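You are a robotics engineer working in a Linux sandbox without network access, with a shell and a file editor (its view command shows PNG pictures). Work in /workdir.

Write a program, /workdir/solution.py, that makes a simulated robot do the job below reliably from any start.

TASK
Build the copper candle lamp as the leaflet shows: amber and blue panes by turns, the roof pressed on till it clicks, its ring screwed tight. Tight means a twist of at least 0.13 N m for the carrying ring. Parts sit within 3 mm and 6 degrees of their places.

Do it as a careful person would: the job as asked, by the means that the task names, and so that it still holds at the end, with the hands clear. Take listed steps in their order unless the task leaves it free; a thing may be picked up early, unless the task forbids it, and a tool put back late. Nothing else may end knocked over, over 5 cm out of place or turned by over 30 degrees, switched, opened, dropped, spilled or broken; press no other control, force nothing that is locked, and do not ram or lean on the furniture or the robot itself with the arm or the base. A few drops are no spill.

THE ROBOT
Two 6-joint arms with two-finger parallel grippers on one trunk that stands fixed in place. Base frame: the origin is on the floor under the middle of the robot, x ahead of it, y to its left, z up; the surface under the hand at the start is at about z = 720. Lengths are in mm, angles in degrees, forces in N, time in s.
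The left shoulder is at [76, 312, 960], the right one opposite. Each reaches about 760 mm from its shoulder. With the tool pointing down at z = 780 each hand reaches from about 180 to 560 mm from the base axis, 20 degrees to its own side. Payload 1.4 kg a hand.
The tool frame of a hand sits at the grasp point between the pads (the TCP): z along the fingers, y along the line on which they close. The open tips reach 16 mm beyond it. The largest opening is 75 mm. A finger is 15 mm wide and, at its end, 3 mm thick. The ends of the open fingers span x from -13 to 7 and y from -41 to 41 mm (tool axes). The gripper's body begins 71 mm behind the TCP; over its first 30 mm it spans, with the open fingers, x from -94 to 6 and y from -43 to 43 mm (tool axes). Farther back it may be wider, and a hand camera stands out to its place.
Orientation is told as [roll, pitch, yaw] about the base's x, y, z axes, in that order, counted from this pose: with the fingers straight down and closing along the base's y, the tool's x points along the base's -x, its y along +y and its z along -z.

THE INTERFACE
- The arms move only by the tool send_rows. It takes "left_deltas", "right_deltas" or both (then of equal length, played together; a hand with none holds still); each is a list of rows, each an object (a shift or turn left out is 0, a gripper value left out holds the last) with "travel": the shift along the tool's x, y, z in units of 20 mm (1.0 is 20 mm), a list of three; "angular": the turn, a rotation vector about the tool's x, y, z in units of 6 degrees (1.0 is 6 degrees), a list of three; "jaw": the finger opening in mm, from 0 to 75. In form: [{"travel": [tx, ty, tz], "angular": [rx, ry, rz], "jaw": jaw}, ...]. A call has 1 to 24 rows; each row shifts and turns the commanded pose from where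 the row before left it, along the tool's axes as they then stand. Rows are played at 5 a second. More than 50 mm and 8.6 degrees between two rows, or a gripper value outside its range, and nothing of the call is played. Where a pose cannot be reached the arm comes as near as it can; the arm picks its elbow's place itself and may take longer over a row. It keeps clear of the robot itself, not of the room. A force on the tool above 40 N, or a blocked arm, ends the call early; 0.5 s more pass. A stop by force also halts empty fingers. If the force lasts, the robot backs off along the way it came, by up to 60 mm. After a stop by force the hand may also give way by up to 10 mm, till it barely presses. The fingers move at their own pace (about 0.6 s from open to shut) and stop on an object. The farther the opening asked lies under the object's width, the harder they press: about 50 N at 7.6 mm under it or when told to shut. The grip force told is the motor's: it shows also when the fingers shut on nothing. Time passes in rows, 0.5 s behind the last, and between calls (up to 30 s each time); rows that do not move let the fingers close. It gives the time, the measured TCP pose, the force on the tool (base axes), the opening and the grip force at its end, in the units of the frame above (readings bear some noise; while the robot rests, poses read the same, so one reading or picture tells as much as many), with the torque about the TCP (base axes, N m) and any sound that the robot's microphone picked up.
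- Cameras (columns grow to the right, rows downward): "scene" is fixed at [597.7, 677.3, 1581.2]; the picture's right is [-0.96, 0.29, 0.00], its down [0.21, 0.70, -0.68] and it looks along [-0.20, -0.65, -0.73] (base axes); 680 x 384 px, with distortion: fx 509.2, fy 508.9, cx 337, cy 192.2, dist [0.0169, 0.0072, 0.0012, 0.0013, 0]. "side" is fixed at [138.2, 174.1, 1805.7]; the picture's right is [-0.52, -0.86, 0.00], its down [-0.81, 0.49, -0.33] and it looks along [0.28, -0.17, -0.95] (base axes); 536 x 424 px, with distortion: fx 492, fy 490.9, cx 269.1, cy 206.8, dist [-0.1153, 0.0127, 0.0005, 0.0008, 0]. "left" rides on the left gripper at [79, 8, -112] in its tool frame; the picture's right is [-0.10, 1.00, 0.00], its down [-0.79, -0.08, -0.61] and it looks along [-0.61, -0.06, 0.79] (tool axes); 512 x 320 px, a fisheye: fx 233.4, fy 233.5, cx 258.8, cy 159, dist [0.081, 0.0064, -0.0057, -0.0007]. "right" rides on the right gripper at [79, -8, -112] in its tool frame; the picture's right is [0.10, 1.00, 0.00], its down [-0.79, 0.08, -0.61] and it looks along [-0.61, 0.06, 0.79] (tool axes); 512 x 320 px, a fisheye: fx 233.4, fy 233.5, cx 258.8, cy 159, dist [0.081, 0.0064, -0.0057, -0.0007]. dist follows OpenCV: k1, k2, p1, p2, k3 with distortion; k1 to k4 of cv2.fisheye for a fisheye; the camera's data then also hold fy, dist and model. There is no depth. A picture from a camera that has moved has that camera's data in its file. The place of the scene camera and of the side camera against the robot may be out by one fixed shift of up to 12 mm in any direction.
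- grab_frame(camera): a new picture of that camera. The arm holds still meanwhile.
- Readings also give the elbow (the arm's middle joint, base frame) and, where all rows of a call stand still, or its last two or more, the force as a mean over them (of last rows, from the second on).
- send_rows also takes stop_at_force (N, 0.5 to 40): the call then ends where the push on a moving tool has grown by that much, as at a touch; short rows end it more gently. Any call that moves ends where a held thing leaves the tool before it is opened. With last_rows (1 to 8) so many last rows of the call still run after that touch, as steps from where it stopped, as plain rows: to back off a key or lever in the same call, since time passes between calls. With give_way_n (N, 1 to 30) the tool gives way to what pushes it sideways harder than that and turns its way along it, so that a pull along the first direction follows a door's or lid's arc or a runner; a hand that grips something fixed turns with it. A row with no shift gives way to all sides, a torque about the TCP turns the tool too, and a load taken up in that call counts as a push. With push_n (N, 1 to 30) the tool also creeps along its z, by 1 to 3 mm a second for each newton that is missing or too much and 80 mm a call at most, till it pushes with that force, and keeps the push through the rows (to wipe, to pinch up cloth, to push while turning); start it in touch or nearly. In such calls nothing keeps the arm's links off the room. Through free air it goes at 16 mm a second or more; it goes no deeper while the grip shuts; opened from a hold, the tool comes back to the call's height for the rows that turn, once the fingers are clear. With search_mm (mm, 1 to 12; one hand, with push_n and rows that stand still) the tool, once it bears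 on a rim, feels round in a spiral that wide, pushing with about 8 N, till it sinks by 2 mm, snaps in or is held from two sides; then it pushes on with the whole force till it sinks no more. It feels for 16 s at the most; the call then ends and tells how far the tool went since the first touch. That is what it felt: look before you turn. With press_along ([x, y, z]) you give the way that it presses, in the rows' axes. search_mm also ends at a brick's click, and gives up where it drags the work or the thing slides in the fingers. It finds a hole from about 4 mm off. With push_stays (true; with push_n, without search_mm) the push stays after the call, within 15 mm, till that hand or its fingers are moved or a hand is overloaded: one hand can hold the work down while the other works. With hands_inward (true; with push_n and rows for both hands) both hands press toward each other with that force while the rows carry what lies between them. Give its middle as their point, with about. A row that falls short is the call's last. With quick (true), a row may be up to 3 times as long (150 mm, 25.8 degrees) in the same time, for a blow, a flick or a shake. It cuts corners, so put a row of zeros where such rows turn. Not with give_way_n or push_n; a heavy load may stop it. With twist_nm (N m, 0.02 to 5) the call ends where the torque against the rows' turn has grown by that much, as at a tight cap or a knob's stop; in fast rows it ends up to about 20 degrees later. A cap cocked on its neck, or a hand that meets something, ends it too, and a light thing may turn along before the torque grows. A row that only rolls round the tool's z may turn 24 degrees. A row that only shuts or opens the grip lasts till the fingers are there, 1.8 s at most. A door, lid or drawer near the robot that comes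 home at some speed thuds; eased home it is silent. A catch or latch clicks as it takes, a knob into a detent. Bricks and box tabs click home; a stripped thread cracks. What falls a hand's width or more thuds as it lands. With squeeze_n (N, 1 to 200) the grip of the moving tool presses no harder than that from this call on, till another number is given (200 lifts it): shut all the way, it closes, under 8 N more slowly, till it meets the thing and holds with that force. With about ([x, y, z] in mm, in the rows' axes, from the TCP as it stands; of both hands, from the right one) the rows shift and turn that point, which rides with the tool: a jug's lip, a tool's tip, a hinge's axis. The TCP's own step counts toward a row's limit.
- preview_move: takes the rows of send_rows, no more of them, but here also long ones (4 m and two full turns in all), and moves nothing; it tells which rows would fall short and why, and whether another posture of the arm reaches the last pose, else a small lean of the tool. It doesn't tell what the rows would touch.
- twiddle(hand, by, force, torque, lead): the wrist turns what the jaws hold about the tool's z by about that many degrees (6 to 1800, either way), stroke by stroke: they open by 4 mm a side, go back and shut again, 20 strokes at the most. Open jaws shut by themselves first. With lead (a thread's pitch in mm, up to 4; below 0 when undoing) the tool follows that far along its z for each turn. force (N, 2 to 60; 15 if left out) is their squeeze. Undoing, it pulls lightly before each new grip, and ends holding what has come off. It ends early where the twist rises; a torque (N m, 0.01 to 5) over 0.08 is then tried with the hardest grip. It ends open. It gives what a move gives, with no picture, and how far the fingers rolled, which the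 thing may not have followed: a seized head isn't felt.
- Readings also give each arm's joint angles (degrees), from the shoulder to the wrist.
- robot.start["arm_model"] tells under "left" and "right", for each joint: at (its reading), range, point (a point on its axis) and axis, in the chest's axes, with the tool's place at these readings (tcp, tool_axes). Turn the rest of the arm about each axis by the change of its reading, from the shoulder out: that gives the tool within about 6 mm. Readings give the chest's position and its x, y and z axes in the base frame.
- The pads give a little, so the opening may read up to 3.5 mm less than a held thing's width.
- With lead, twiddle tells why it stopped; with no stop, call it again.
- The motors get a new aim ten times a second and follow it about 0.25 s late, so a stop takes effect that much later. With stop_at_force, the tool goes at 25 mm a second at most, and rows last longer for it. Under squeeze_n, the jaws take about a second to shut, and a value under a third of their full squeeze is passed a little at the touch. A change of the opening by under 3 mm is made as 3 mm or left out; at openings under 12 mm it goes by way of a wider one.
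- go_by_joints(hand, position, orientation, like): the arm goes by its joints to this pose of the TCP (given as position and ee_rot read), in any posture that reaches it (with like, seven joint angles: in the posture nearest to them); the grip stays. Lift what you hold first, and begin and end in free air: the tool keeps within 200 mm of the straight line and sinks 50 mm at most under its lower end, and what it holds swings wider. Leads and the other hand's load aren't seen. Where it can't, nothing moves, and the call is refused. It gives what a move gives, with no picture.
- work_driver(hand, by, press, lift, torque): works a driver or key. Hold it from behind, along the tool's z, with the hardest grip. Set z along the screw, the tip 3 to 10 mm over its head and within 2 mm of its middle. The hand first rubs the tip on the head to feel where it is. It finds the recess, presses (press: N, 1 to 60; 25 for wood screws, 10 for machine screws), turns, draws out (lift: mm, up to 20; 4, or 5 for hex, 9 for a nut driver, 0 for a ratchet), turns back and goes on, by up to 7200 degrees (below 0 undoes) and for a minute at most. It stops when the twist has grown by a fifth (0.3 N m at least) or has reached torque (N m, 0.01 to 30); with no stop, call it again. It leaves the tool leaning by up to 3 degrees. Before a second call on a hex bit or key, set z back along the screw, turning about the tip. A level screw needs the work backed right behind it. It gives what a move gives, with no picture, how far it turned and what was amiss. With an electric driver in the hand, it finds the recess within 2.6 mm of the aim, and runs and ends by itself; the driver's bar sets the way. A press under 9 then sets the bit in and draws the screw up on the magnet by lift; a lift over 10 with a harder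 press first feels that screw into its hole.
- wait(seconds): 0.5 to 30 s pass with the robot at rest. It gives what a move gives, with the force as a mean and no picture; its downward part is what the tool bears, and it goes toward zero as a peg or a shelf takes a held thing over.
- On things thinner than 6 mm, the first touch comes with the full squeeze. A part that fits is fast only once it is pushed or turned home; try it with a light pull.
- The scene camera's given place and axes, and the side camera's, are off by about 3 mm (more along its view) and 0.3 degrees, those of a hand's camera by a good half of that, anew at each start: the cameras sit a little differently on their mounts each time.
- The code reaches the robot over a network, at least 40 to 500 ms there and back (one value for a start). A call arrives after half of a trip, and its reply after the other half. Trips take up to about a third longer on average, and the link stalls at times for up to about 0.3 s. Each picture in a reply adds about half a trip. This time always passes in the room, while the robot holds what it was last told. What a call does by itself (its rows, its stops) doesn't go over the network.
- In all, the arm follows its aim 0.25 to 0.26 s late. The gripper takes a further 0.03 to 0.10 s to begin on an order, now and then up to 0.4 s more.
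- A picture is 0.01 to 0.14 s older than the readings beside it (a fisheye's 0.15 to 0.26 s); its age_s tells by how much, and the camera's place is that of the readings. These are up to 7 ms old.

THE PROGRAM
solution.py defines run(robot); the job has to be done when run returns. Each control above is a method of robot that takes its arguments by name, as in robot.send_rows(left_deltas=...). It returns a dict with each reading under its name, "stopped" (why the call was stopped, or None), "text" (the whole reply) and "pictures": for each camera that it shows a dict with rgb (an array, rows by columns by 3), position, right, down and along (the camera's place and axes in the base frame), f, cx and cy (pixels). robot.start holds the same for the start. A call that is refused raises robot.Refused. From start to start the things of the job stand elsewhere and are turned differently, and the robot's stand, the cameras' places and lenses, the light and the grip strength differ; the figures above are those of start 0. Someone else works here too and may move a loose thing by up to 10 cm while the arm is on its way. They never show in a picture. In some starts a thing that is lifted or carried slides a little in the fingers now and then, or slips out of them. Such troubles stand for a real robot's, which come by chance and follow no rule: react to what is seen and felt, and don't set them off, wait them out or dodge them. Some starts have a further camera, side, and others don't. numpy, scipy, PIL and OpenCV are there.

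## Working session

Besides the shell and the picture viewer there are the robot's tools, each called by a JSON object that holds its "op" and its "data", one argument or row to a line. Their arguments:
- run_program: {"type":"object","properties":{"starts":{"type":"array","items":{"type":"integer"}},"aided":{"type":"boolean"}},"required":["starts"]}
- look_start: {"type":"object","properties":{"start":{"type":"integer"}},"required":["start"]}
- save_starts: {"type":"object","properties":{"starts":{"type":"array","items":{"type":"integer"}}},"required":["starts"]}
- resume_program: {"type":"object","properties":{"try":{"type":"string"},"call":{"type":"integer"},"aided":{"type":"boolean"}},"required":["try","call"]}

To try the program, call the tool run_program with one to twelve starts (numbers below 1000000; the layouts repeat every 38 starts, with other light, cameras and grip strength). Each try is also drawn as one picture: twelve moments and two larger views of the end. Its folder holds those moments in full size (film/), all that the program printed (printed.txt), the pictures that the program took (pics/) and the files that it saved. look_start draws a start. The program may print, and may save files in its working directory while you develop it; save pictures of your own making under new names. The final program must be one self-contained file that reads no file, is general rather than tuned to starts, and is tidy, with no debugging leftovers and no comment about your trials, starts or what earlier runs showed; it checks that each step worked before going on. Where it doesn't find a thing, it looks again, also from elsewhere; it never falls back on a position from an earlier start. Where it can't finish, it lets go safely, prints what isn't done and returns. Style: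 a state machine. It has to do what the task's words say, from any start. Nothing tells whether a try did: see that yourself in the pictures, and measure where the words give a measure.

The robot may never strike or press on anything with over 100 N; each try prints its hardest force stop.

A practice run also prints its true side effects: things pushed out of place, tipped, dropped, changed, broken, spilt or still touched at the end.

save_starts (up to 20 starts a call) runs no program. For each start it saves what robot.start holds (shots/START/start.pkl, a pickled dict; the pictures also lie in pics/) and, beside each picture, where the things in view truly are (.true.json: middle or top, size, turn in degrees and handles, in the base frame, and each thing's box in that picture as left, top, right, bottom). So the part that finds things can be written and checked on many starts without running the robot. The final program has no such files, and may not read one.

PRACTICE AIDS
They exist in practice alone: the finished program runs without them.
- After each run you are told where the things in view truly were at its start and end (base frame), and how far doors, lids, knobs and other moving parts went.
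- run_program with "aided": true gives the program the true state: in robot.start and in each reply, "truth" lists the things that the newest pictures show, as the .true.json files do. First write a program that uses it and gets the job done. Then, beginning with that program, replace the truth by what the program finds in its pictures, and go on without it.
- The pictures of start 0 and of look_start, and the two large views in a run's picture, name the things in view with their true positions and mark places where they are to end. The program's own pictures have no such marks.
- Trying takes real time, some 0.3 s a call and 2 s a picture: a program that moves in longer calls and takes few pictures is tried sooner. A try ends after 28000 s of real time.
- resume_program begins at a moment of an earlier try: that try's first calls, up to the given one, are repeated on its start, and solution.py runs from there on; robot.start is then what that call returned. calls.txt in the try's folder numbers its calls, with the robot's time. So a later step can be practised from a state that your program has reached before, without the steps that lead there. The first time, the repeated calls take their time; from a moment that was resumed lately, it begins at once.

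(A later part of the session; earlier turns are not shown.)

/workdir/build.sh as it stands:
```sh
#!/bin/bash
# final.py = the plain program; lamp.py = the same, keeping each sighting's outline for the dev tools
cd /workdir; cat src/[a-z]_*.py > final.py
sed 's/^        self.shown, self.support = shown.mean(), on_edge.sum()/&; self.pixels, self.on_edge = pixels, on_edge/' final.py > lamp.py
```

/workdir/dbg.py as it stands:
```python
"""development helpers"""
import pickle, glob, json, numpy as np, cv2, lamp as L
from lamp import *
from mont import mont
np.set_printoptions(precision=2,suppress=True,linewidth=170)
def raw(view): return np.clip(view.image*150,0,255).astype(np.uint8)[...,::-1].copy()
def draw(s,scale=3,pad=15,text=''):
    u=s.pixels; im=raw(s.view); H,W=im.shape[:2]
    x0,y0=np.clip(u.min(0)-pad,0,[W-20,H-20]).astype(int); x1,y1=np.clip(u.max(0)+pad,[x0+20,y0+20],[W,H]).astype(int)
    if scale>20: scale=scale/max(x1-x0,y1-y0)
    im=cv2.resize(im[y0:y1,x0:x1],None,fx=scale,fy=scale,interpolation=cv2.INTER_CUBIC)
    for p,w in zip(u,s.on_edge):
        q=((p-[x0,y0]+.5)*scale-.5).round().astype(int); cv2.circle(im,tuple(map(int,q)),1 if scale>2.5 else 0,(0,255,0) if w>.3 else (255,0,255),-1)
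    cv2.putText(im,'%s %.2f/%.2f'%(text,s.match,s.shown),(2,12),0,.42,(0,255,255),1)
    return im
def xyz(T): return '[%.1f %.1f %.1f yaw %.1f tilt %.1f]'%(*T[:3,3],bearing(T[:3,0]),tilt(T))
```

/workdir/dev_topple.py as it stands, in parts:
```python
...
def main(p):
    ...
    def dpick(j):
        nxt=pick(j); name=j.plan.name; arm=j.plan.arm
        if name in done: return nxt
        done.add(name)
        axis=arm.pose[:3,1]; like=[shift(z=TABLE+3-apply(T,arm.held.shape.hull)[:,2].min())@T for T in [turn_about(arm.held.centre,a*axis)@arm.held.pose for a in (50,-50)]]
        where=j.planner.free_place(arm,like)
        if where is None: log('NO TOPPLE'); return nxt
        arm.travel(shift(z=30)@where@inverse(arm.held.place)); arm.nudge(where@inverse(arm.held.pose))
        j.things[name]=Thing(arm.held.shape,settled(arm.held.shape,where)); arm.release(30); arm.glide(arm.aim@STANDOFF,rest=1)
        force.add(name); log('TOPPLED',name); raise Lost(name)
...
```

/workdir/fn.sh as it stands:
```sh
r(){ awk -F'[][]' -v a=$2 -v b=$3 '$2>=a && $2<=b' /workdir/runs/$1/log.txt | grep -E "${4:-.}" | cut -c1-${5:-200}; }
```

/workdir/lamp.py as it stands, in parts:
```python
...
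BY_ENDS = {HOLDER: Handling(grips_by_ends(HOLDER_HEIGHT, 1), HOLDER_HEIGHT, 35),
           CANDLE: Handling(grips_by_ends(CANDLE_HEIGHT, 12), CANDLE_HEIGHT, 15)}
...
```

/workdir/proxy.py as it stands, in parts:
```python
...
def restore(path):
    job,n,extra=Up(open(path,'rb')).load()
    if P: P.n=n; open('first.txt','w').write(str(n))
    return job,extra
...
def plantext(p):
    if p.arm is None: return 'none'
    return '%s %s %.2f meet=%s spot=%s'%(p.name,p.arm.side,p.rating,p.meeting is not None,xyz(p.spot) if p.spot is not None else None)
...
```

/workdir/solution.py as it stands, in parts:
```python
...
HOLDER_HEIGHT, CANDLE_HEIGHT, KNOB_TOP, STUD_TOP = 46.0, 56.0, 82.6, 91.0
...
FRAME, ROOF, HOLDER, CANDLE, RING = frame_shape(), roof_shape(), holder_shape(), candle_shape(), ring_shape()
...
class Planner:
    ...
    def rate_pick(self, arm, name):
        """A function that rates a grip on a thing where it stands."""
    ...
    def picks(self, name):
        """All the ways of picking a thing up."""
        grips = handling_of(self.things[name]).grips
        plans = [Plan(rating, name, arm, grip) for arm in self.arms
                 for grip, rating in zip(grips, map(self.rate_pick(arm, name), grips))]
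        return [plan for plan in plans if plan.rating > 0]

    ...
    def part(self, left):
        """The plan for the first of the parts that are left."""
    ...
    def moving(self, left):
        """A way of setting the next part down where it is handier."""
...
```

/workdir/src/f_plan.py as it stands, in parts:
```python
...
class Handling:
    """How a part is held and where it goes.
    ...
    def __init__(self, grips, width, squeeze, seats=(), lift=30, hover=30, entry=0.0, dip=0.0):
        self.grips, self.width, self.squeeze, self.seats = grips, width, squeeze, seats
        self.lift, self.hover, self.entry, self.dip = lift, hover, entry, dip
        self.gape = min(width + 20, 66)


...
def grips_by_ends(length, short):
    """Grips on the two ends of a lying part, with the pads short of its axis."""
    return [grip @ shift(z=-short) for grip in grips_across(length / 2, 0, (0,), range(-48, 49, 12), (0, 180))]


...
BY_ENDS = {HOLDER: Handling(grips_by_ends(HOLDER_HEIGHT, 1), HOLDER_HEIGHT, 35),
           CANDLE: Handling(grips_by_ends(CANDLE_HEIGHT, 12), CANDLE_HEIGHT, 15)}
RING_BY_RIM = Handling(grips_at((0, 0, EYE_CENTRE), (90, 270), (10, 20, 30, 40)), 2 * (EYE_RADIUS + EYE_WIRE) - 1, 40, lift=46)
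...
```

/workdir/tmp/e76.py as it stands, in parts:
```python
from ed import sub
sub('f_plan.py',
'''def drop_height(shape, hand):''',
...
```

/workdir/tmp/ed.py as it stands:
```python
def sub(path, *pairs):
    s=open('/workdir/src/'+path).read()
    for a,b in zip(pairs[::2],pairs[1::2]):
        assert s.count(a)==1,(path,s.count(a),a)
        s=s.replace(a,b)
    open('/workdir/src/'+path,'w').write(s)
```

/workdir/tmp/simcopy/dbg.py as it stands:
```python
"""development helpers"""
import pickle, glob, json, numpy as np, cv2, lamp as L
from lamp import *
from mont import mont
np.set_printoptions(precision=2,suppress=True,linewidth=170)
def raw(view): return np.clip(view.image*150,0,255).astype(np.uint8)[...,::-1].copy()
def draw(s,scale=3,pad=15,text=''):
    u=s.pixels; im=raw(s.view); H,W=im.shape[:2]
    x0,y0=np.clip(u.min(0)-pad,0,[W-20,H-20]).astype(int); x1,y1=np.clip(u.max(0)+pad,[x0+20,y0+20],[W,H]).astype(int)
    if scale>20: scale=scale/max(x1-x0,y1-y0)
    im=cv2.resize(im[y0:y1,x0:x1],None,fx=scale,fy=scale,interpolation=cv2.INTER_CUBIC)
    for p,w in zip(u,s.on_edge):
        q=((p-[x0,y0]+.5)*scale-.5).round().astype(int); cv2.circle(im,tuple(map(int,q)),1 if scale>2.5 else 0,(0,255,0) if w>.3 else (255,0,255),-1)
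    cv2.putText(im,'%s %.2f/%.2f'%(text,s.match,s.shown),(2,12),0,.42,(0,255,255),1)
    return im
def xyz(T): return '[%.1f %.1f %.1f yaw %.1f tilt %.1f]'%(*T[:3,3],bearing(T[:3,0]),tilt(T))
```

```bash
cd /workdir && cat src/b_shapes.py | sed -n 1,209p
```

```text
# ---------------------------------------------------------------- colours

def hue_saturation_value(image):
    return cv2.split(cv2.cvtColor(np.ascontiguousarray(image, np.float32), cv2.COLOR_RGB2HSV))


def copper(image):
    hue, saturation, value = hue_saturation_value(image)
    hue = wrap(hue)
    return ramp(hue, -8, 2) * ramp(hue, 29, 23) * ramp(saturation, 0.2, 0.4) * ramp(value, 0.05, 0.12)


def brass(image):
    hue, saturation, value = hue_saturation_value(image)
    return ramp(hue, 26, 34) * ramp(hue, 62, 54) * ramp(saturation, 0.3, 0.55) * ramp(value, 0.05, 0.12)


def wax(image):
    red, green, blue_ = np.moveaxis(image, -1, 0) + 0.02
    yellow = np.log((red + 2 * green) / (3 * blue_))
    likeness = ramp(yellow, 0.015, 0.1) + ramp(green, 1.06, 1.25) * ramp(yellow, -0.02, 0.03)
    return np.minimum(likeness, 1) * ramp(yellow, 0.36, 0.26) * ramp(green, 0.5, 0.65) * ramp(red / green, 1.3, 1.2)


def wax_or_white(image):
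    _, saturation, value = hue_saturation_value(image)
    return 0.6 * wax(image) + 0.4 * ramp(saturation, 0.4, 0.25) * ramp(value, 0.4, 1.3)


def warmth(image):
    return np.log((image[..., 0] + 0.03) / (image[..., 2] + 0.03))


def amber(image):
    """A pane is deep yellow while it stands and pale orange when it lies."""
    warm = warmth(image)
    yellow = warmth(image[..., [1, 1, 2]]) / np.maximum(warm, 0.1)
    pale = ramp(warm, 0.22, 0.34) * ramp(yellow, 0.4, 0.48) * ramp(yellow, 0.7, 0.6) * ramp(image[..., 0], 0.65, 0.85)
    return np.maximum(ramp(warm, 0.48, 0.72) * ramp(yellow, 0.49, 0.58), pale)


def blue(image):
    return ramp(warmth(image), -0.1, -0.45)


def yellowish(image):
    return ramp(image[..., 1] - image[..., 2], -0.6, 0.6) * 2


def bluish(image):
    return -yellowish(image)


def gripper_black(image):
    _, saturation, value = hue_saturation_value(image)
    return ramp(value, 0.62, 0.45) * np.maximum(ramp(saturation, 0.4, 0.3), ramp(value, 0.12, 0.05))


EDGE_COLOURS = {wax: wax_or_white, amber: yellowish, blue: bluish}


# ---------------------------------------------------------------- shapes of the parts

def disc(radius, z, corners=24):
    angles = np.arange(corners) * 2 * np.pi / corners
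    return np.c_[radius * np.cos(angles), radius * np.sin(angles), np.full(corners, z)]


def lathed(*profile):
    return np.vstack([disc(radius, z) for radius, z in profile])


def hexagonal(*profile):
    return np.vstack([disc(apothem / np.cos(np.pi / 6), z, 6) for apothem, z in profile])


def lattice(xs, ys, zs):
    return np.array(list(itertools.product(xs, ys, zs)), float)


def cylinder(radius, low, high, x=0.0, y=0.0):
    return [x, y, (low + high) / 2, 0, 0, (high - low) / 2, radius]


def block(xs, ys, zs):
    return [*np.mean([xs, ys, zs], axis=1), *np.ptp([xs, ys, zs], axis=1) / 2, 0]


def solid_distances(local, solids):
    """Signed distances of points (solid, point, xyz) to boxes with rounded upright edges."""
    beyond = np.abs(local - solids[:, None, :3]) - solids[:, None, 3:6]
    x, y, z = beyond[..., 0], beyond[..., 1], beyond[..., 2]
    flat = np.hypot(np.maximum(x, 0), np.maximum(y, 0)) + np.minimum(np.maximum(x, y), 0) - solids[:, None, 6]
    return np.hypot(np.maximum(flat, 0), np.maximum(z, 0)) + np.minimum(np.maximum(flat, z), 0)


class Shape:
    """A part as convex pieces (for its outline) and as solids (for keeping clear of it).

    rests are the ways in which it can lie on the table, each with its period in yaw.
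    core are points inside it; halo are points in the free air beside it.
    """

    def __init__(self, colour, pieces, solids, rests=(), core=(UP,), halo=(UP,)):
        self.colour, self.pieces, self.solids, self.rests = colour, pieces, np.array(solids, float), rests
        self.edge_colour, self.any_edge = EDGE_COLOURS.get(colour, colour), 0.4 if colour is wax else 0
        self.core, self.halo = np.vstack(core), np.vstack(halo)
        corners = np.vstack(pieces)
        self.centre = (corners.min(0) + corners.max(0)) / 2
        self.height = corners[:, 2].max()
        self.hull = corners[np.unique(np.round(corners / 6), axis=0, return_index=True)[1]]


POST_RADIUS, POST_TOP, SLOT_APOTHEM, FLOOR_HEIGHT = 60.4, 119.7, 53.6, 20.0
HOLDER_HEIGHT, CANDLE_HEIGHT, KNOB_TOP, STUD_TOP = 46.0, 56.0, 82.6, 91.0
EYE_CENTRE, EYE_RADIUS, EYE_WIRE, COLLAR_HEIGHT = 30.2, 16.1, 2.9, 11.6
PANE_WIDTH, PANE_HEIGHT, RACK_FLOOR, RACK_TOP = 53.0, 98.0, 8.0, 24.0
HOLDER_SEAT, CANDLE_SEAT, PANE_SEAT, ROOF_SEAT, RING_SEAT, THREAD_START = 13.0, 41.0, 20.0, 111.0, 195.0, 198.0
STANDING = np.eye(4)
PANE_FLIP, CANDLE_FLIP = (turn_about((0, 0, height / 2), (180, 0, 0)) for height in (PANE_HEIGHT, CANDLE_HEIGHT))


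def frame_shape():
    section = [(66.5, 0), (61.2, 9.2), (54.2, 5.2), (54.2, -5.2), (61.2, -9.2)]
    post = np.array([(x, y, z) for x, y in section for z in (5, POST_TOP)])
    pieces = [hexagonal((68, 0), (68, 3.8), (58.5, 16)), hexagonal((55.7, 1), (55.7, 32))]
    pieces += [apply(turn(z=60 * k), post) for k in range(6)]
    solids = [cylinder(76, 0, 12), cylinder(65, 0, 32)]
    solids += [cylinder(9, 0, POST_TOP, x, y) for x, y, _ in disc(POST_RADIUS, 0, 6)]
    core = [disc(POST_RADIUS, z, 6) for z in (48, 72, 96, 112)] + [disc(60, 8, 12), disc(25, 16, 6)]
    halo = [disc(92, 0, 18)] + [apply(turn(z=30), disc(64, z, 6)) for z in (96, 112)]
    return Shape(copper, pieces, solids, [(STANDING, 60)], core, halo)


def roof_shape():
    pieces = [hexagonal((60.6, 0), (60.6, 10)), hexagonal((69, 9.5), (69, 10.7), (46.7, 22.7)),
              hexagonal((46.7, 10), (46.7, 34.5), (34, 51.1), (7.8, 65.1)), lathed((13.8, 50), (13.8, KNOB_TOP))]
    solids = [cylinder(78, 0, 14), cylinder(62, 0, 24), cylinder(51, 0, 42), cylinder(35, 0, 56),
              cylinder(14, 0, KNOB_TOP), cylinder(3, 0, STUD_TOP)]
    core = [disc(70, 10, 6), disc(58, 16, 12), disc(40, 32, 6), disc(20, 48, 6), disc(4, 72, 3)]
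    halo = [apply(turn(z=30), disc(79, 10, 6)), disc(90, 10, 18)]
    return Shape(copper, pieces, solids, [(STANDING, 60)], core, halo)


def holder_shape():
    pieces = [lathed((19, 0), (19, 7), (6.5, 13)), lathed((6.5, 7), (6.5, 25)), lathed((15, 23.5), (15, HOLDER_HEIGHT))]
    lying = shift(z=19) @ turn(x=96)
    core = [disc(13, 4, 6), disc(10, 28, 4), disc(11, 40, 6)]
    return Shape(brass, pieces, [cylinder(19, 0, 12), cylinder(15, 0, HOLDER_HEIGHT)], [(STANDING, 1), (lying, 360)],
                 core, [disc(30, 0, 10), disc(26, 44, 10), disc(1, 60, 2)])


def candle_shape():
    lying = shift(z=11) @ turn(x=90)
    core = [disc(5, z, 4) for z in (8, 24, 40, 50, 55)]
    halo = [disc(20, z, 8) for z in (0, 28, 56)] + [disc(1, 76, 2)]
    return Shape(wax, [lathed((11, 0), (11, CANDLE_HEIGHT))], [cylinder(11, 0, 61)], [(STANDING, 1), (lying, 180)], core, halo)


def ring_shape():
    def circle(radius, corners):
        return apply(shift(z=EYE_CENTRE) @ turn(x=90), disc(radius, 0, corners))

    wire = apply(shift(x=EYE_RADIUS) @ turn(x=90), disc(EYE_WIRE, 0, 10))
    link = np.vstack([wire, apply(turn(z=20), wire)])
    pieces = [lathed((10.7, 0), (10.7, COLLAR_HEIGHT))]
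    pieces += [apply(shift(z=EYE_CENTRE) @ turn(x=90) @ turn(z=20 * k), link) for k in range(18)]
    solids = [cylinder(11, 0, COLLAR_HEIGHT), block((-19, 19), (-3, 3), (COLLAR_HEIGHT, 50))]
    lying = shift(z=13) @ turn(x=102.5)
    core = [circle(EYE_RADIUS, 12), disc(6, 3, 4), disc(6, 9, 4)]
    halo = [circle(5, 6), circle(27, 12)[:7], lattice((-19, 19), (0,), (0, 6)), lattice((-6, 6), (0,), (-10,))]
    return Shape(brass, pieces, solids, [(lying, 360), (STANDING, 180)], core, halo)


def pane_shape(colour):
    half = PANE_WIDTH / 2
    sheet = lattice((-1.5, 1.5), (-half, half), (0, PANE_HEIGHT))
    lying = shift(z=1.5) @ turn(y=90)
    core = [lattice((0,), (-23, 0, 23), (4, 26, 49, 72, 94))]
    halo = [lattice((0,), (-31, 31), (4, 26, 49, 72, 94)), lattice((0,), (-23, 0, 23), (-5, 103))]
    shape = Shape(colour, [sheet], [block((-1.5, 1.5), (-half, half), (0, PANE_HEIGHT))], [(lying, 180)], core, halo)
    shape.hull = lattice((0,), np.linspace(-half, half, 5), np.linspace(0, PANE_HEIGHT, 6))
    return shape


FRAME, ROOF, HOLDER, CANDLE, RING = frame_shape(), roof_shape(), holder_shape(), candle_shape(), ring_shape()
ROOFED_FRAME = Shape(copper, FRAME.pieces + [piece + ROOF_SEAT * UP for piece in ROOF.pieces],
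                     np.vstack([FRAME.solids, ROOF.solids + np.eye(7)[2] * ROOF_SEAT]), FRAME.rests,
                     [FRAME.core, ROOF.core + ROOF_SEAT * UP], [disc(92, 0, 18), ROOF.halo + ROOF_SEAT * UP])
CUP_RIM = Shape(brass, [disc(15, HOLDER_HEIGHT, 36)], [])
PANE = {"amber": pane_shape(amber), "blue": pane_shape(blue)}
RACK = Shape(None, [lattice((-70, 70), (-85, 85), (0, RACK_TOP))], [block((-70, 70), (-85, 85), (0, RACK_TOP))])
RACK_SLOTS = {f"{colour} pane {row + 2}": shift(50 * row, 43 * side * (1 if row else -1), RACK_FLOOR)
              for colour, side in (("amber", -1), ("blue", 1)) for row in (-1, 0, 1)}


def racked_shape(colour, slots=(STANDING,)):
    """What shows of panes over the rack's top; the rack itself is recognised by the blue panes in it."""
    sheet = lattice((-1.5, 1.5), (-PANE_WIDTH / 2, PANE_WIDTH / 2), (RACK_TOP - RACK_FLOOR, PANE_HEIGHT))
    core = lattice((0,), (-21, 0, 21), (24, 48, 72, 90))
    halo = np.vstack([lattice((0,), (-33, 33), (24, 48, 72, 90)), lattice((0,), (-21, 0, 21), (106,))])
    pieces, cores, halos = ([apply(slot, points) for slot in slots] for points in (sheet, core, halo))
    return Shape(colour, pieces, [], [(STANDING, 360)], cores, halos)


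SHAPES = {"frame": FRAME, "roof": ROOF, "holder": HOLDER, "candle": CANDLE, "ring": RING, "rack": RACK,
          **{name: PANE[name.split()[0]] for name in RACK_SLOTS}}
```

```bash
cd /workdir/tmp && python - <<'E'
from ed import sub
sub('f_plan.py', "self.gape = min(width + 20, 66)", "self.gape = width + (20 if width < 50 else 13)",
 "CANDLE: Handling(grips_by_ends(CANDLE_HEIGHT, 12), CANDLE_HEIGHT, 15)}", "CANDLE: Handling(grips_by_ends(CANDLE_HEIGHT, 12), CANDLE_HEIGHT + 3, 15)}")
E
cd /workdir && ./build.sh && sed -i 's/for a in (50,-50)/for a in (72,-72,64,-64)/; s/TABLE+3-apply/TABLE+10-apply/' dev_topple.py && cp dev_topple.py solution.py && grep -n "OPEN *=\|OPEN,.*=" src/*.py; grep -n "gape" src/*.py | wc -l
```

```text
src/d_motion.py:10:OPEN = 75.0
13
```

{"op": "run_program", "data": {
  "starts": [0,3,5,9,15,20],
  "aided": true
}}

```text
start 0: the program ran to its end; ended at 540 s after 279 calls; force stops 0; side effects: none; picture: runs/085_start0/film.png
truly, at the start (base frame, mm): copper frame middle [460.0, -56.0, 780.0], turned -146.0 degrees; candle holder middle [440.0, -229.0, 743.0], turned 93.0 degrees; short candle middle [370.0, 97.0, 750.0], turned 65.0 degrees; amber pane middle [509.0, 236.0, 777.0], turned -113.0 degrees; blue pane middle [474.0, 157.0, 777.0], turned -113.0 degrees; amber pane middle [520.0, 137.0, 777.0], turned -113.0 degrees; blue pane middle [554.0, 216.0, 777.0], turned -113.0 degrees; amber pane middle [600.0, 196.0, 777.0], turned -113.0 degrees; blue pane middle [566.0, 117.0, 777.0], turned -113.0 degrees; copper roof middle [572.0, -253.0, 765.0], turned -90.0 degrees; carrying ring middle [460.0, -386.0, 728.0], turned 161.0 degrees; button peg middle [440.0, 440.0, 748.0], turned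 180.0 degrees; button peg middle [490.0, 440.0, 748.0], turned 180.0 degrees; cedar rail middle [545.0, 440.0, 801.0], turned -90.0 degrees; drilled stile middle [390.0, 700.0, 738.0], turned -90.0 degrees; rail rack middle [525.0, 440.0, 733.0], turned -90.0 degrees
truly, at the end (base frame, mm): copper frame middle [460.0, -56.0, 780.0], turned -146.0 degrees; candle holder middle [461.0, -57.0, 756.0], turned -172.0 degrees; short candle middle [364.0, -248.0, 731.0], turned -177.0 degrees; amber pane middle [509.0, 236.0, 777.0], turned -113.0 degrees; blue pane middle [474.0, 157.0, 777.0], turned -113.0 degrees; amber pane middle [520.0, 137.0, 777.0], turned -113.0 degrees; blue pane middle [554.0, 216.0, 777.0], turned -113.0 degrees; amber pane middle [600.0, 196.0, 777.0], turned -113.0 degrees; blue pane middle [566.0, 117.0, 777.0], turned -113.0 degrees; copper roof middle [572.0, -253.0, 765.0], turned -90.0 degrees; carrying ring middle [460.0, -386.0, 728.0], turned 161.0 degrees; button peg middle [440.0, 440.0, 748.0], turned 180.0 degrees; button peg middle [490.0, 440.0, 748.0], turned 180.0 degrees; cedar rail middle [545.0, 440.0, 801.0], turned -90.0 degrees; rail rack middle [525.0, 440.0, 733.0], turned -90.0 degrees; cedar rail middle [605.0, 440.0, 801.0], turned -90.0 degrees

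start 3: the program ran to its end; ended at 534 s after 271 calls; force stops 0; side effects: none; picture: runs/085_start3/film.png
truly, at the start (base frame, mm): copper frame middle [487.0, -27.0, 780.0], turned 95.0 degrees; candle holder middle [360.0, 5.0, 743.0], turned 163.0 degrees; short candle middle [313.0, 132.0, 750.0], turned -118.0 degrees; amber pane middle [433.0, 306.0, 777.0], turned -124.0 degrees; blue pane middle [384.0, 235.0, 777.0], turned -124.0 degrees; amber pane middle [426.0, 207.0, 777.0], turned -124.0 degrees; blue pane middle [474.0, 278.0, 777.0], turned -124.0 degrees; amber pane middle [515.0, 250.0, 777.0], turned -124.0 degrees; blue pane middle [467.0, 179.0, 777.0], turned -124.0 degrees; copper roof middle [564.0, -235.0, 765.0], turned -97.0 degrees; carrying ring middle [388.0, -170.0, 728.0], turned 51.0 degrees; button peg middle [390.0, 490.0, 748.0], turned 180.0 degrees; button peg middle [440.0, 490.0, 748.0], turned 180.0 degrees; cedar rail middle [495.0, 490.0, 801.0], turned -90.0 degrees; rail rack middle [475.0, 490.0, 733.0], turned -90.0 degrees; cedar rail middle [555.0, 490.0, 801.0], turned -90.0 degrees
truly, at the end (base frame, mm): copper frame middle [487.0, -27.0, 780.0], turned 95.0 degrees; candle holder middle [487.0, -28.0, 756.0], turned -170.0 degrees; short candle middle [288.0, -103.0, 731.0], turned -163.0 degrees; amber pane middle [433.0, 306.0, 777.0], turned -124.0 degrees; blue pane middle [384.0, 235.0, 777.0], turned -124.0 degrees; amber pane middle [426.0, 207.0, 777.0], turned -124.0 degrees; blue pane middle [474.0, 278.0, 777.0], turned -124.0 degrees; amber pane middle [515.0, 250.0, 777.0], turned -124.0 degrees; blue pane middle [467.0, 179.0, 777.0], turned -124.0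 degrees; copper roof middle [564.0, -235.0, 765.0], turned -97.0 degrees; carrying ring middle [388.0, -170.0, 728.0], turned 51.0 degrees; button peg middle [390.0, 490.0, 748.0], turned 180.0 degrees; cedar rail middle [495.0, 490.0, 801.0], turned -90.0 degrees; button peg middle [440.0, 490.0, 748.0], turned 180.0 degrees; pane rack middle [450.0, 242.0, 732.0], turned -124.0 degrees; cedar rail middle [555.0, 490.0, 801.0], turned -90.0 degrees

start 5: the program ran to its end; ended at 604 s after 280 calls; force stops 0; side effects: none; picture: runs/085_start5/film.png
truly, at the start (base frame, mm): copper frame middle [484.0, -56.0, 780.0], turned -86.0 degrees; candle holder middle [333.0, -8.0, 743.0], turned -89.0 degrees; short candle middle [318.0, 129.0, 750.0], turned -118.0 degrees; amber pane middle [394.0, 196.0, 777.0], turned -77.0 degrees; blue pane middle [414.0, 112.0, 777.0], turned -77.0 degrees; amber pane middle [462.0, 123.0, 777.0], turned -77.0 degrees; blue pane middle [443.0, 207.0, 777.0], turned -77.0 degrees; amber pane middle [491.0, 219.0, 777.0], turned -77.0 degrees; blue pane middle [511.0, 135.0, 777.0], turned -77.0 degrees; copper roof middle [522.0, -271.0, 765.0], turned -89.0 degrees; carrying ring middle [367.0, -236.0, 728.0], turned -38.0 degrees; pane rack middle [452.0, 165.0, 732.0], turned -77.0 degrees; button peg middle [390.0, 440.0, 748.0], turned 180.0 degrees; button peg middle [440.0, 440.0, 748.0], turned 180.0 degrees; cedar rail middle [495.0, 440.0, 801.0], turned -90.0 degrees; candle lamp leaflet middle [711.0, -61.0, 853.0], turned -89.0 degrees
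truly, at the end (base frame, mm): copper frame middle [484.0, -56.0, 780.0], turned -86.0 degrees; candle holder middle [485.0, -56.0, 756.0], turned 167.0 degrees; short candle middle [303.0, -148.0, 731.0], turned 9.0 degrees; amber pane middle [394.0, 196.0, 777.0], turned -77.0 degrees; blue pane middle [414.0, 112.0, 777.0], turned -77.0 degrees; amber pane middle [462.0, 123.0, 777.0], turned -77.0 degrees; blue pane middle [443.0, 207.0, 777.0], turned -77.0 degrees; amber pane middle [491.0, 219.0, 777.0], turned -77.0 degrees; blue pane middle [511.0, 135.0, 777.0], turned -77.0 degrees; copper roof middle [522.0, -271.0, 765.0], turned -89.0 degrees; carrying ring middle [367.0, -236.0, 728.0], turned -38.0 degrees; button peg middle [390.0, 440.0, 748.0], turned 180.0 degrees; cedar rail middle [495.0, 440.0, 801.0], turned -90.0 degrees; button peg middle [440.0, 440.0, 748.0], turned 180.0 degrees; rail rack middle [475.0, 440.0, 733.0], turned -90.0 degrees; cedar rail middle [555.0, 440.0, 801.0], turned -90.0 degrees

start 9: the program ran to its end; ended at 504 s after 304 calls; force stops 0; side effects: none; picture: runs/085_start9/film.png
truly, at the start (base frame, mm): copper frame middle [491.0, 27.0, 780.0], turned 49.0 degrees; candle holder middle [448.0, -167.0, 743.0], turned -89.0 degrees; short candle middle [324.0, 113.0, 750.0], turned 92.0 degrees; amber pane middle [494.0, 362.0, 777.0], turned -106.0 degrees; blue pane middle [470.0, 279.0, 777.0], turned -106.0 degrees; amber pane middle [518.0, 266.0, 777.0], turned -106.0 degrees; blue pane middle [542.0, 349.0, 777.0], turned -106.0 degrees; amber pane middle [590.0, 335.0, 777.0], turned -106.0 degrees; blue pane middle [567.0, 252.0, 777.0], turned -106.0 degrees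; copper roof middle [575.0, -180.0, 765.0], turned -90.0 degrees; carrying ring middle [379.0, -215.0, 728.0], turned -80.0 degrees; pane rack middle [530.0, 307.0, 732.0], turned -106.0 degrees; button peg middle [440.0, 540.0, 748.0], turned 180.0 degrees; button peg middle [490.0, 540.0, 748.0], turned 180.0 degrees; cedar rail middle [545.0, 540.0, 801.0], turned -90.0 degrees; rail rack middle [525.0, 540.0, 733.0], turned -90.0 degrees
truly, at the end (base frame, mm): copper frame middle [491.0, 27.0, 780.0], turned 49.0 degrees; candle holder middle [492.0, 27.0, 756.0], turned -117.0 degrees; short candle middle [492.0, 27.0, 791.0], turned -13.0 degrees; amber pane middle [494.0, 362.0, 777.0], turned -106.0 degrees; blue pane middle [470.0, 279.0, 777.0], turned -106.0 degrees; amber pane middle [518.0, 266.0, 777.0], turned -106.0 degrees; blue pane middle [542.0, 349.0, 777.0], turned -106.0 degrees; amber pane middle [590.0, 335.0, 777.0], turned -106.0 degrees; blue pane middle [567.0, 252.0, 777.0], turned -106.0 degrees; copper roof middle [575.0, -180.0, 765.0], turned -90.0 degrees; carrying ring middle [379.0, -215.0, 728.0], turned -80.0 degrees; button peg middle [440.0, 540.0, 748.0], turned 180.0 degrees; button peg middle [490.0, 540.0, 748.0], turned 180.0 degrees; cedar rail middle [545.0, 540.0, 801.0], turned -90.0 degrees; pane rack middle [530.0, 307.0, 732.0], turned -106.0 degrees; rail rack middle [525.0, 540.0, 733.0], turned -90.0 degrees

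start 15: the program ran to its end; ended at 190 s after 104 calls; force stops 0; side effects: none; picture: runs/085_start15/film.png
truly, at the start (base frame, mm): copper frame middle [505.0, 19.0, 780.0], turned 94.0 degrees; candle holder middle [386.0, -43.0, 743.0], turned -11.0 degrees; short candle middle [398.0, 111.0, 750.0], turned 97.0 degrees; amber pane middle [434.0, 282.0, 777.0], turned -91.0 degrees; blue pane middle [432.0, 196.0, 777.0], turned -91.0 degrees; amber pane middle [482.0, 195.0, 777.0], turned -91.0 degrees; blue pane middle [484.0, 281.0, 777.0], turned -91.0 degrees; amber pane middle [534.0, 280.0, 777.0], turned -91.0 degrees; blue pane middle [532.0, 194.0, 777.0], turned -91.0 degrees; copper roof middle [510.0, -282.0, 765.0], turned -72.0 degrees; carrying ring middle [506.0, -136.0, 728.0], turned -27.0 degrees; button peg middle [490.0, 490.0, 748.0], turned 180.0 degrees; drilled stile middle [440.0, 750.0, 738.0], turned -90.0 degrees; button peg middle [540.0, 490.0, 748.0], turned 180.0 degrees; cedar rail middle [595.0, 490.0, 801.0], turned -90.0 degrees; plain stile middle [515.0, 750.0, 738.0], turned -90.0 degrees
truly, at the end (base frame, mm): copper frame middle [505.0, 19.0, 780.0], turned 94.0 degrees; candle holder middle [505.0, 18.0, 756.0], turned -16.0 degrees; short candle middle [505.0, 18.0, 791.0], turned 79.0 degrees; amber pane middle [434.0, 282.0, 777.0], turned -91.0 degrees; blue pane middle [432.0, 196.0, 777.0], turned -91.0 degrees; amber pane middle [482.0, 195.0, 777.0], turned -91.0 degrees; blue pane middle [484.0, 281.0, 777.0], turned -91.0 degrees; amber pane middle [534.0, 280.0, 777.0], turned -91.0 degrees; blue pane middle [532.0, 194.0, 777.0], turned -91.0 degrees; copper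 roof middle [510.0, -282.0, 765.0], turned -72.0 degrees; carrying ring middle [506.0, -136.0, 728.0], turned -27.0 degrees; button peg middle [490.0, 490.0, 748.0], turned 180.0 degrees; pane rack middle [483.0, 238.0, 732.0], turned -91.0 degrees; button peg middle [540.0, 490.0, 748.0], turned 180.0 degrees; cedar rail middle [595.0, 490.0, 801.0], turned -90.0 degrees; rail rack middle [575.0, 490.0, 733.0], turned -90.0 degrees

start 20: the program ran to its end; ended at 541 s after 337 calls; force stops 0; side effects: none; picture: runs/085_start20/film.png
truly, at the start (base frame, mm): copper frame middle [516.0, 0.0, 780.0], turned -86.0 degrees; candle holder middle [354.0, -42.0, 743.0], turned -175.0 degrees; short candle middle [407.0, -22.0, 750.0], turned 139.0 degrees; amber pane middle [406.0, 283.0, 777.0], turned -80.0 degrees; blue pane middle [422.0, 199.0, 777.0], turned -80.0 degrees; amber pane middle [471.0, 207.0, 777.0], turned -80.0 degrees; blue pane middle [456.0, 292.0, 777.0], turned -80.0 degrees; amber pane middle [505.0, 301.0, 777.0], turned -80.0 degrees; blue pane middle [520.0, 216.0, 777.0], turned -80.0 degrees; copper roof middle [617.0, -252.0, 765.0], turned -52.0 degrees; carrying ring middle [427.0, -260.0, 728.0], turned -138.0 degrees; button peg middle [440.0, 490.0, 748.0], turned 180.0 degrees; button peg middle [490.0, 490.0, 748.0], turned 180.0 degrees; cedar rail middle [545.0, 490.0, 801.0], turned -90.0 degrees; drilled stile middle [390.0, 750.0, 738.0], turned -90.0 degrees; rail rack middle [525.0, 490.0, 733.0], turned -90.0 degrees
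truly, at the end (base frame, mm): copper frame middle [517.0, 1.0, 780.0], turned -86.0 degrees; candle holder middle [517.0, 1.0, 756.0], turned -72.0 degrees; short candle middle [517.0, 1.0, 791.0], turned -179.0 degrees; amber pane middle [406.0, 283.0, 777.0], turned -80.0 degrees; blue pane middle [422.0, 199.0, 777.0], turned -80.0 degrees; amber pane middle [471.0, 207.0, 777.0], turned -80.0 degrees; blue pane middle [456.0, 292.0, 777.0], turned -80.0 degrees; amber pane middle [505.0, 301.0, 777.0], turned -80.0 degrees; blue pane middle [520.0, 216.0, 777.0], turned -80.0 degrees; copper roof middle [617.0, -252.0, 765.0], turned -52.0 degrees; carrying ring middle [427.0, -260.0, 728.0], turned -138.0 degrees; button peg middle [440.0, 490.0, 748.0], turned 180.0 degrees; button peg middle [490.0, 490.0, 748.0], turned 180.0 degrees; cedar rail middle [545.0, 490.0, 801.0], turned -90.0 degrees; pane rack middle [463.0, 250.0, 732.0], turned -80.0 degrees; rail rack middle [525.0, 490.0, 733.0], turned -90.0 degrees
```

```bash
cd /workdir && . ./fn.sh; for s in 0 3 5 9 15 20; do echo == $s; r 085_start$s 0 999 'TOPPL|ENDS|ACROSS|Setback|FOUND|STATE (move|hand|withdraw|slide)|Not done' 170; done
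```

```text
== 0
[64] Setback: the right arm can't reach along its line
[71] Setback: the holder is not where it was
[82] FOUND holder [358.9 -319.3 738.4 yaw 149.0 tilt 96.1] [371.0, -302.0, 737.0] y149.0 t96
[92] STATE hand_over ['holder'] holder right 0.36 meet=True spot=None t=160
[106] Setback: the holder can't be put in as it is held
[122] FOUND holder [356.3 -147.8 720.1 yaw 2.4 tilt 0.1] [357.0, -149.0, 743.0] y-176.0 t0
[163] TOPPLED candle
[163] Setback: the candle is not where it was
[176] Setback: the candle is not where it was
[196] FOUND candle [363.2 -277.2 730.6 yaw 5.1 tilt 90.0] [364.0, -248.0, 731.0] y-177.0 t90
[196] Setback: no hand can put the candle in
[216] FOUND candle [359.6 -269.6 730.7 yaw 4.9 tilt 90.0] [364.0, -248.0, 731.0] y-177.0 t90
[216] Setback: no hand can put the candle in
[236] FOUND candle [362.3 -270.9 731.7 yaw 4.7 tilt 90.0] [364.0, -248.0, 731.0] y-177.0 t90
[236] Setback: no hand can put the candle in
[256] FOUND candle [365.4 -276.2 731.8 yaw 4.0 tilt 90.0] [364.0, -248.0, 731.0] y-177.0 t90
[256] Setback: no hand can put the candle in
[275] FOUND candle [364.2 -274.0 731.6 yaw 4.3 tilt 90.0] [364.0, -248.0, 731.0] y-177.0 t90
[275] Setback: no hand can put the candle in
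[275] STATE withdraw ['candle'] none t=527
[279] Not done: the candle is not put in; the amber pane 1 is not put in; the amber pane 2 is not put in; the amber pane 3 is not put in; the blue pane 1 is not put in; t
== 3
[62] TOPPLED holder
[62] Setback: the holder is not where it was
[72] FOUND holder [287.5 -106.9 739.3 yaw -147.6 tilt 96.1] [275.0, -99.0, 737.0] y-148.0 t96
[72] ENDS
[72] STATE move_part ['holder'] holder right 0.11 meet=False spot=[313.8 -164.6 739.3 yaw -107.6 tilt 96.1] t=122
[98] STATE hand_over ['holder'] holder right 0.40 meet=True spot=None t=185
[148] TOPPLED candle
[148] Setback: the candle is not where it was
[169] FOUND candle [296.5 -123.3 730.6 yaw 13.2 tilt 90.0] [288.0, -103.0, 731.0] y-163.0 t90
[169] Setback: no hand can put the candle in
[188] FOUND candle [299.3 -121.4 733.9 yaw 19.9 tilt 90.0] [288.0, -103.0, 731.0] y-163.0 t90
[188] Setback: no hand can put the candle in
[208] FOUND candle [299.9 -118.0 733.4 yaw 20.1 tilt 90.0] [288.0, -103.0, 731.0] y-163.0 t90
[208] Setback: no hand can put the candle in
[228] FOUND candle [299.8 -120.5 733.3 yaw 20.1 tilt 90.0] [288.0, -103.0, 731.0] y-163.0 t90
[228] Setback: no hand can put the candle in
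[248] FOUND candle [299.8 -118.2 732.7 yaw 20.1 tilt 90.0] [288.0, -103.0, 731.0] y-163.0 t90
[248] Setback: no hand can put the candle in
[267] FOUND candle [299.9 -120.0 733.2 yaw 20.3 tilt 90.0] [288.0, -103.0, 731.0] y-163.0 t90
[267] Setback: no hand can put the candle in
[267] STATE withdraw ['candle'] none t=522
[271] Not done: the candle is not put in; the amber pane 1 is not put in; the amber pane 2 is not put in; the amber pane 3 is not put in; the blue pane 1 is not put in; t
== 5
[63] TOPPLED holder
[63] Setback: the holder is not where it was
[73] FOUND holder [290.5 -160.4 739.0 yaw -177.6 tilt 96.0] [292.0, -139.0, 737.0] y17.0 t96
[73] ENDS
[73] STATE move_part ['holder'] holder right 0.12 meet=False spot=[310.4 -11.8 739.0 yaw -137.6 tilt 96.0] t=133
[104] STATE hand_over ['holder'] holder left 0.40 meet=True spot=None t=211
[153] TOPPLED candle
[153] Setback: the candle is not where it was
[174] FOUND candle [303.8 -175.8 732.9 yaw 9.1 tilt 90.0] [303.0, -148.0, 731.0] y9.0 t90
[174] Setback: no hand can put the candle in
[194] FOUND candle [304.0 -178.3 730.9 yaw 8.8 tilt 90.1] [303.0, -148.0, 731.0] y9.0 t90
[194] Setback: no hand can put the candle in
[214] FOUND candle [304.0 -176.9 732.1 yaw 9.1 tilt 90.0] [303.0, -148.0, 731.0] y9.0 t90
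[214] Setback: no hand can put the candle in
[234] FOUND candle [304.3 -176.9 732.5 yaw 8.9 tilt 90.0] [303.0, -148.0, 731.0] y9.0 t90
[234] Setback: no hand can put the candle in
[254] FOUND candle [304.6 -176.8 732.1 yaw 9.4 tilt 90.0] [303.0, -148.0, 731.0] y9.0 t90
[254] Setback: no hand can put the candle in
[276] FOUND candle [303.6 -176.3 732.1 yaw 8.8 tilt 90.0] [303.0, -148.0, 731.0] y9.0 t90
[276] Setback: no hand can put the candle in
[276] STATE withdraw ['candle'] none t=590
[280] Not done: the candle is not put in; the amber pane 1 is not put in; the amber pane 2 is not put in; the amber pane 3 is not put in; the blue pane 1 is not put in; t
== 9
[58] TOPPLED holder
[58] Setback: the holder is not where it was
[70] FOUND holder [346.1 -31.7 739.9 yaw 27.7 tilt 96.0] [355.0, -53.0, 737.0] y-154.0 t96
[70] ENDS
[70] STATE move_part ['holder'] holder right 0.10 meet=False spot=[352.4 -74.8 739.9 yaw 27.7 tilt 96.0] t=119
[97] STATE hand_over ['holder'] holder right 0.40 meet=True spot=None t=185
[139] TOPPLED candle
[139] Setback: the candle is not where it was
[159] FOUND candle [367.6 189.2 733.0 yaw -4.5 tilt 90.0] [368.0, 157.0, 731.0] y-5.0 t90
[159] ENDS
[159] STATE move_part ['candle'] candle left 0.37 meet=False spot=[346.7 -72.2 733.0 yaw 35.5 tilt 90.0] t=290
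[189] STATE hand_over ['candle'] candle right 0.51 meet=True spot=None t=345
[254] Setback: the candle does not go into its seat
[273] FOUND candle [402.9 -80.7 720.1 yaw 1.1 tilt 0.1] [402.0, -84.0, 750.0] y-7.0 t0
[300] STATE withdraw ['amber pane 1'] candle right 0.76 meet=False spot=None t=497
[304] Not done: the amber pane 1 is not put in; the amber pane 2 is not put in; the amber pane 3 is not put in; the blue pane 1 is not put in; the blue pane 2 is not put 
== 15
[56] NO TOPPLE
[88] NO TOPPLE
[100] STATE withdraw ['amber pane 1'] candle left 0.76 meet=False spot=None t=181
[104] Not done: the amber pane 1 is not put in; the amber pane 2 is not put in; the amber pane 3 is not put in; the blue pane 1 is not put in; the blue pane 2 is not put 
== 20
[58] TOPPLED holder
[58] Setback: the holder is not where it was
[68] FOUND holder [386.4 -91.0 739.7 yaw -74.0 tilt 96.0] [371.0, -95.0, 737.0] y101.0 t96
[68] ENDS
[68] STATE move_part ['holder'] holder right 0.13 meet=False spot=[360.9 -121.8 739.7 yaw -114.0 tilt 96.0] t=116
[97] STATE hand_over ['holder'] holder right 0.38 meet=True spot=None t=186
[141] Setback: the left arm can't reach along its line
[148] Setback: the candle is not where it was
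[161] Setback: the candle is not where it was
[182] FOUND candle [322.9 -27.1 731.2 yaw 120.9 tilt 90.0] [354.0, -14.0, 731.0] y-61.0 t90
[197] STATE hand_over ['candle'] candle left 0.37 meet=True spot=None t=350
[277] Setback: the candle does not go into its seat
[293] FOUND candle [386.9 -92.1 721.3 yaw 5.4 tilt 0.2] [390.0, -96.0, 750.0] y177.0 t0
[333] STATE withdraw ['amber pane 1'] candle left 0.76 meet=False spot=None t=533
[337] Not done: the amber pane 1 is not put in; the amber pane 2 is not put in; the amber pane 3 is not put in; the blue pane 1 is not put in; the blue pane 2 is not put 
```

```bash
cd /workdir && cp tmp/final_082.py solution.py; ls runs/085_start3/*.pkl | head -30; cat > tmp/t130.py <<'E'
import sys; sys.path.insert(0,'/workdir')
from proxy import *
for path in ('085_start0/snap_choose196','085_start3/snap_choose169','085_start5/snap_choose174'):
    job,_=restore('/workdir/runs/%s.pkl'%path)
    p=job.planner
    print(path,xyz(job.things['candle'].pose),'across',len(p.picks('candle')),'ends',len(p.picks('candle',BY_ENDS[CANDLE])),plantext(p.part(job.left)), 'moves',job.moves)
    for arm in p.arms:
        rate=p.rate_pick(arm,'candle')
        print(arm.side,np.round([rate(g) for g in BY_ENDS[CANDLE].grips],2))
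    print(plantext(p.moving(job.left)))
E
python tmp/t130.py
```

```text
runs/085_start3/log.pkl
runs/085_start3/snap_choose129.pkl
runs/085_start3/snap_choose169.pkl
runs/085_start3/snap_choose188.pkl
runs/085_start3/snap_choose208.pkl
runs/085_start3/snap_choose228.pkl
runs/085_start3/snap_choose248.pkl
runs/085_start3/snap_choose267.pkl
runs/085_start3/snap_choose43.pkl
runs/085_start3/snap_choose72.pkl
runs/085_start3/snap_choose86.pkl
runs/085_start3/snap_put_in113.pkl
runs/085_start3/snap_recover148.pkl
runs/085_start3/snap_recover169.pkl
runs/085_start3/snap_recover188.pkl
runs/085_start3/snap_recover208.pkl
runs/085_start3/snap_recover228.pkl
runs/085_start3/snap_recover248.pkl
runs/085_start3/snap_recover62.pkl
runs/085_start3/tiles.pkl
085_start0/snap_choose196 [363.2 -277.2 730.6 yaw 5.1 tilt 90.0] across 0 ends 0 none moves 0
left [0 0 0 0 0 0 0 0 0 0 0 0 0 0 0 0 0 0]
right [0 0 0 0 0 0 0 0 0 0 0 0 0 0 0 0 0 0]
none
085_start3/snap_choose169 [296.5 -123.3 730.6 yaw 13.2 tilt 90.0] across 0 ends 0 none moves 0
left [0 0 0 0 0 0 0 0 0 0 0 0 0 0 0 0 0 0]
right [0 0 0 0 0 0 0 0 0 0 0 0 0 0 0 0 0 0]
none
085_start5/snap_choose174 [303.8 -175.8 732.9 yaw 9.1 tilt 90.0] across 0 ends 0 none moves 0
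left [0 0 0 0 0 0 0 0 0 0 0 0 0 0 0 0 0 0]
right [0 0 0 0 0 0 0 0 0 0 0 0 0 0 0 0 0 0]
none
```

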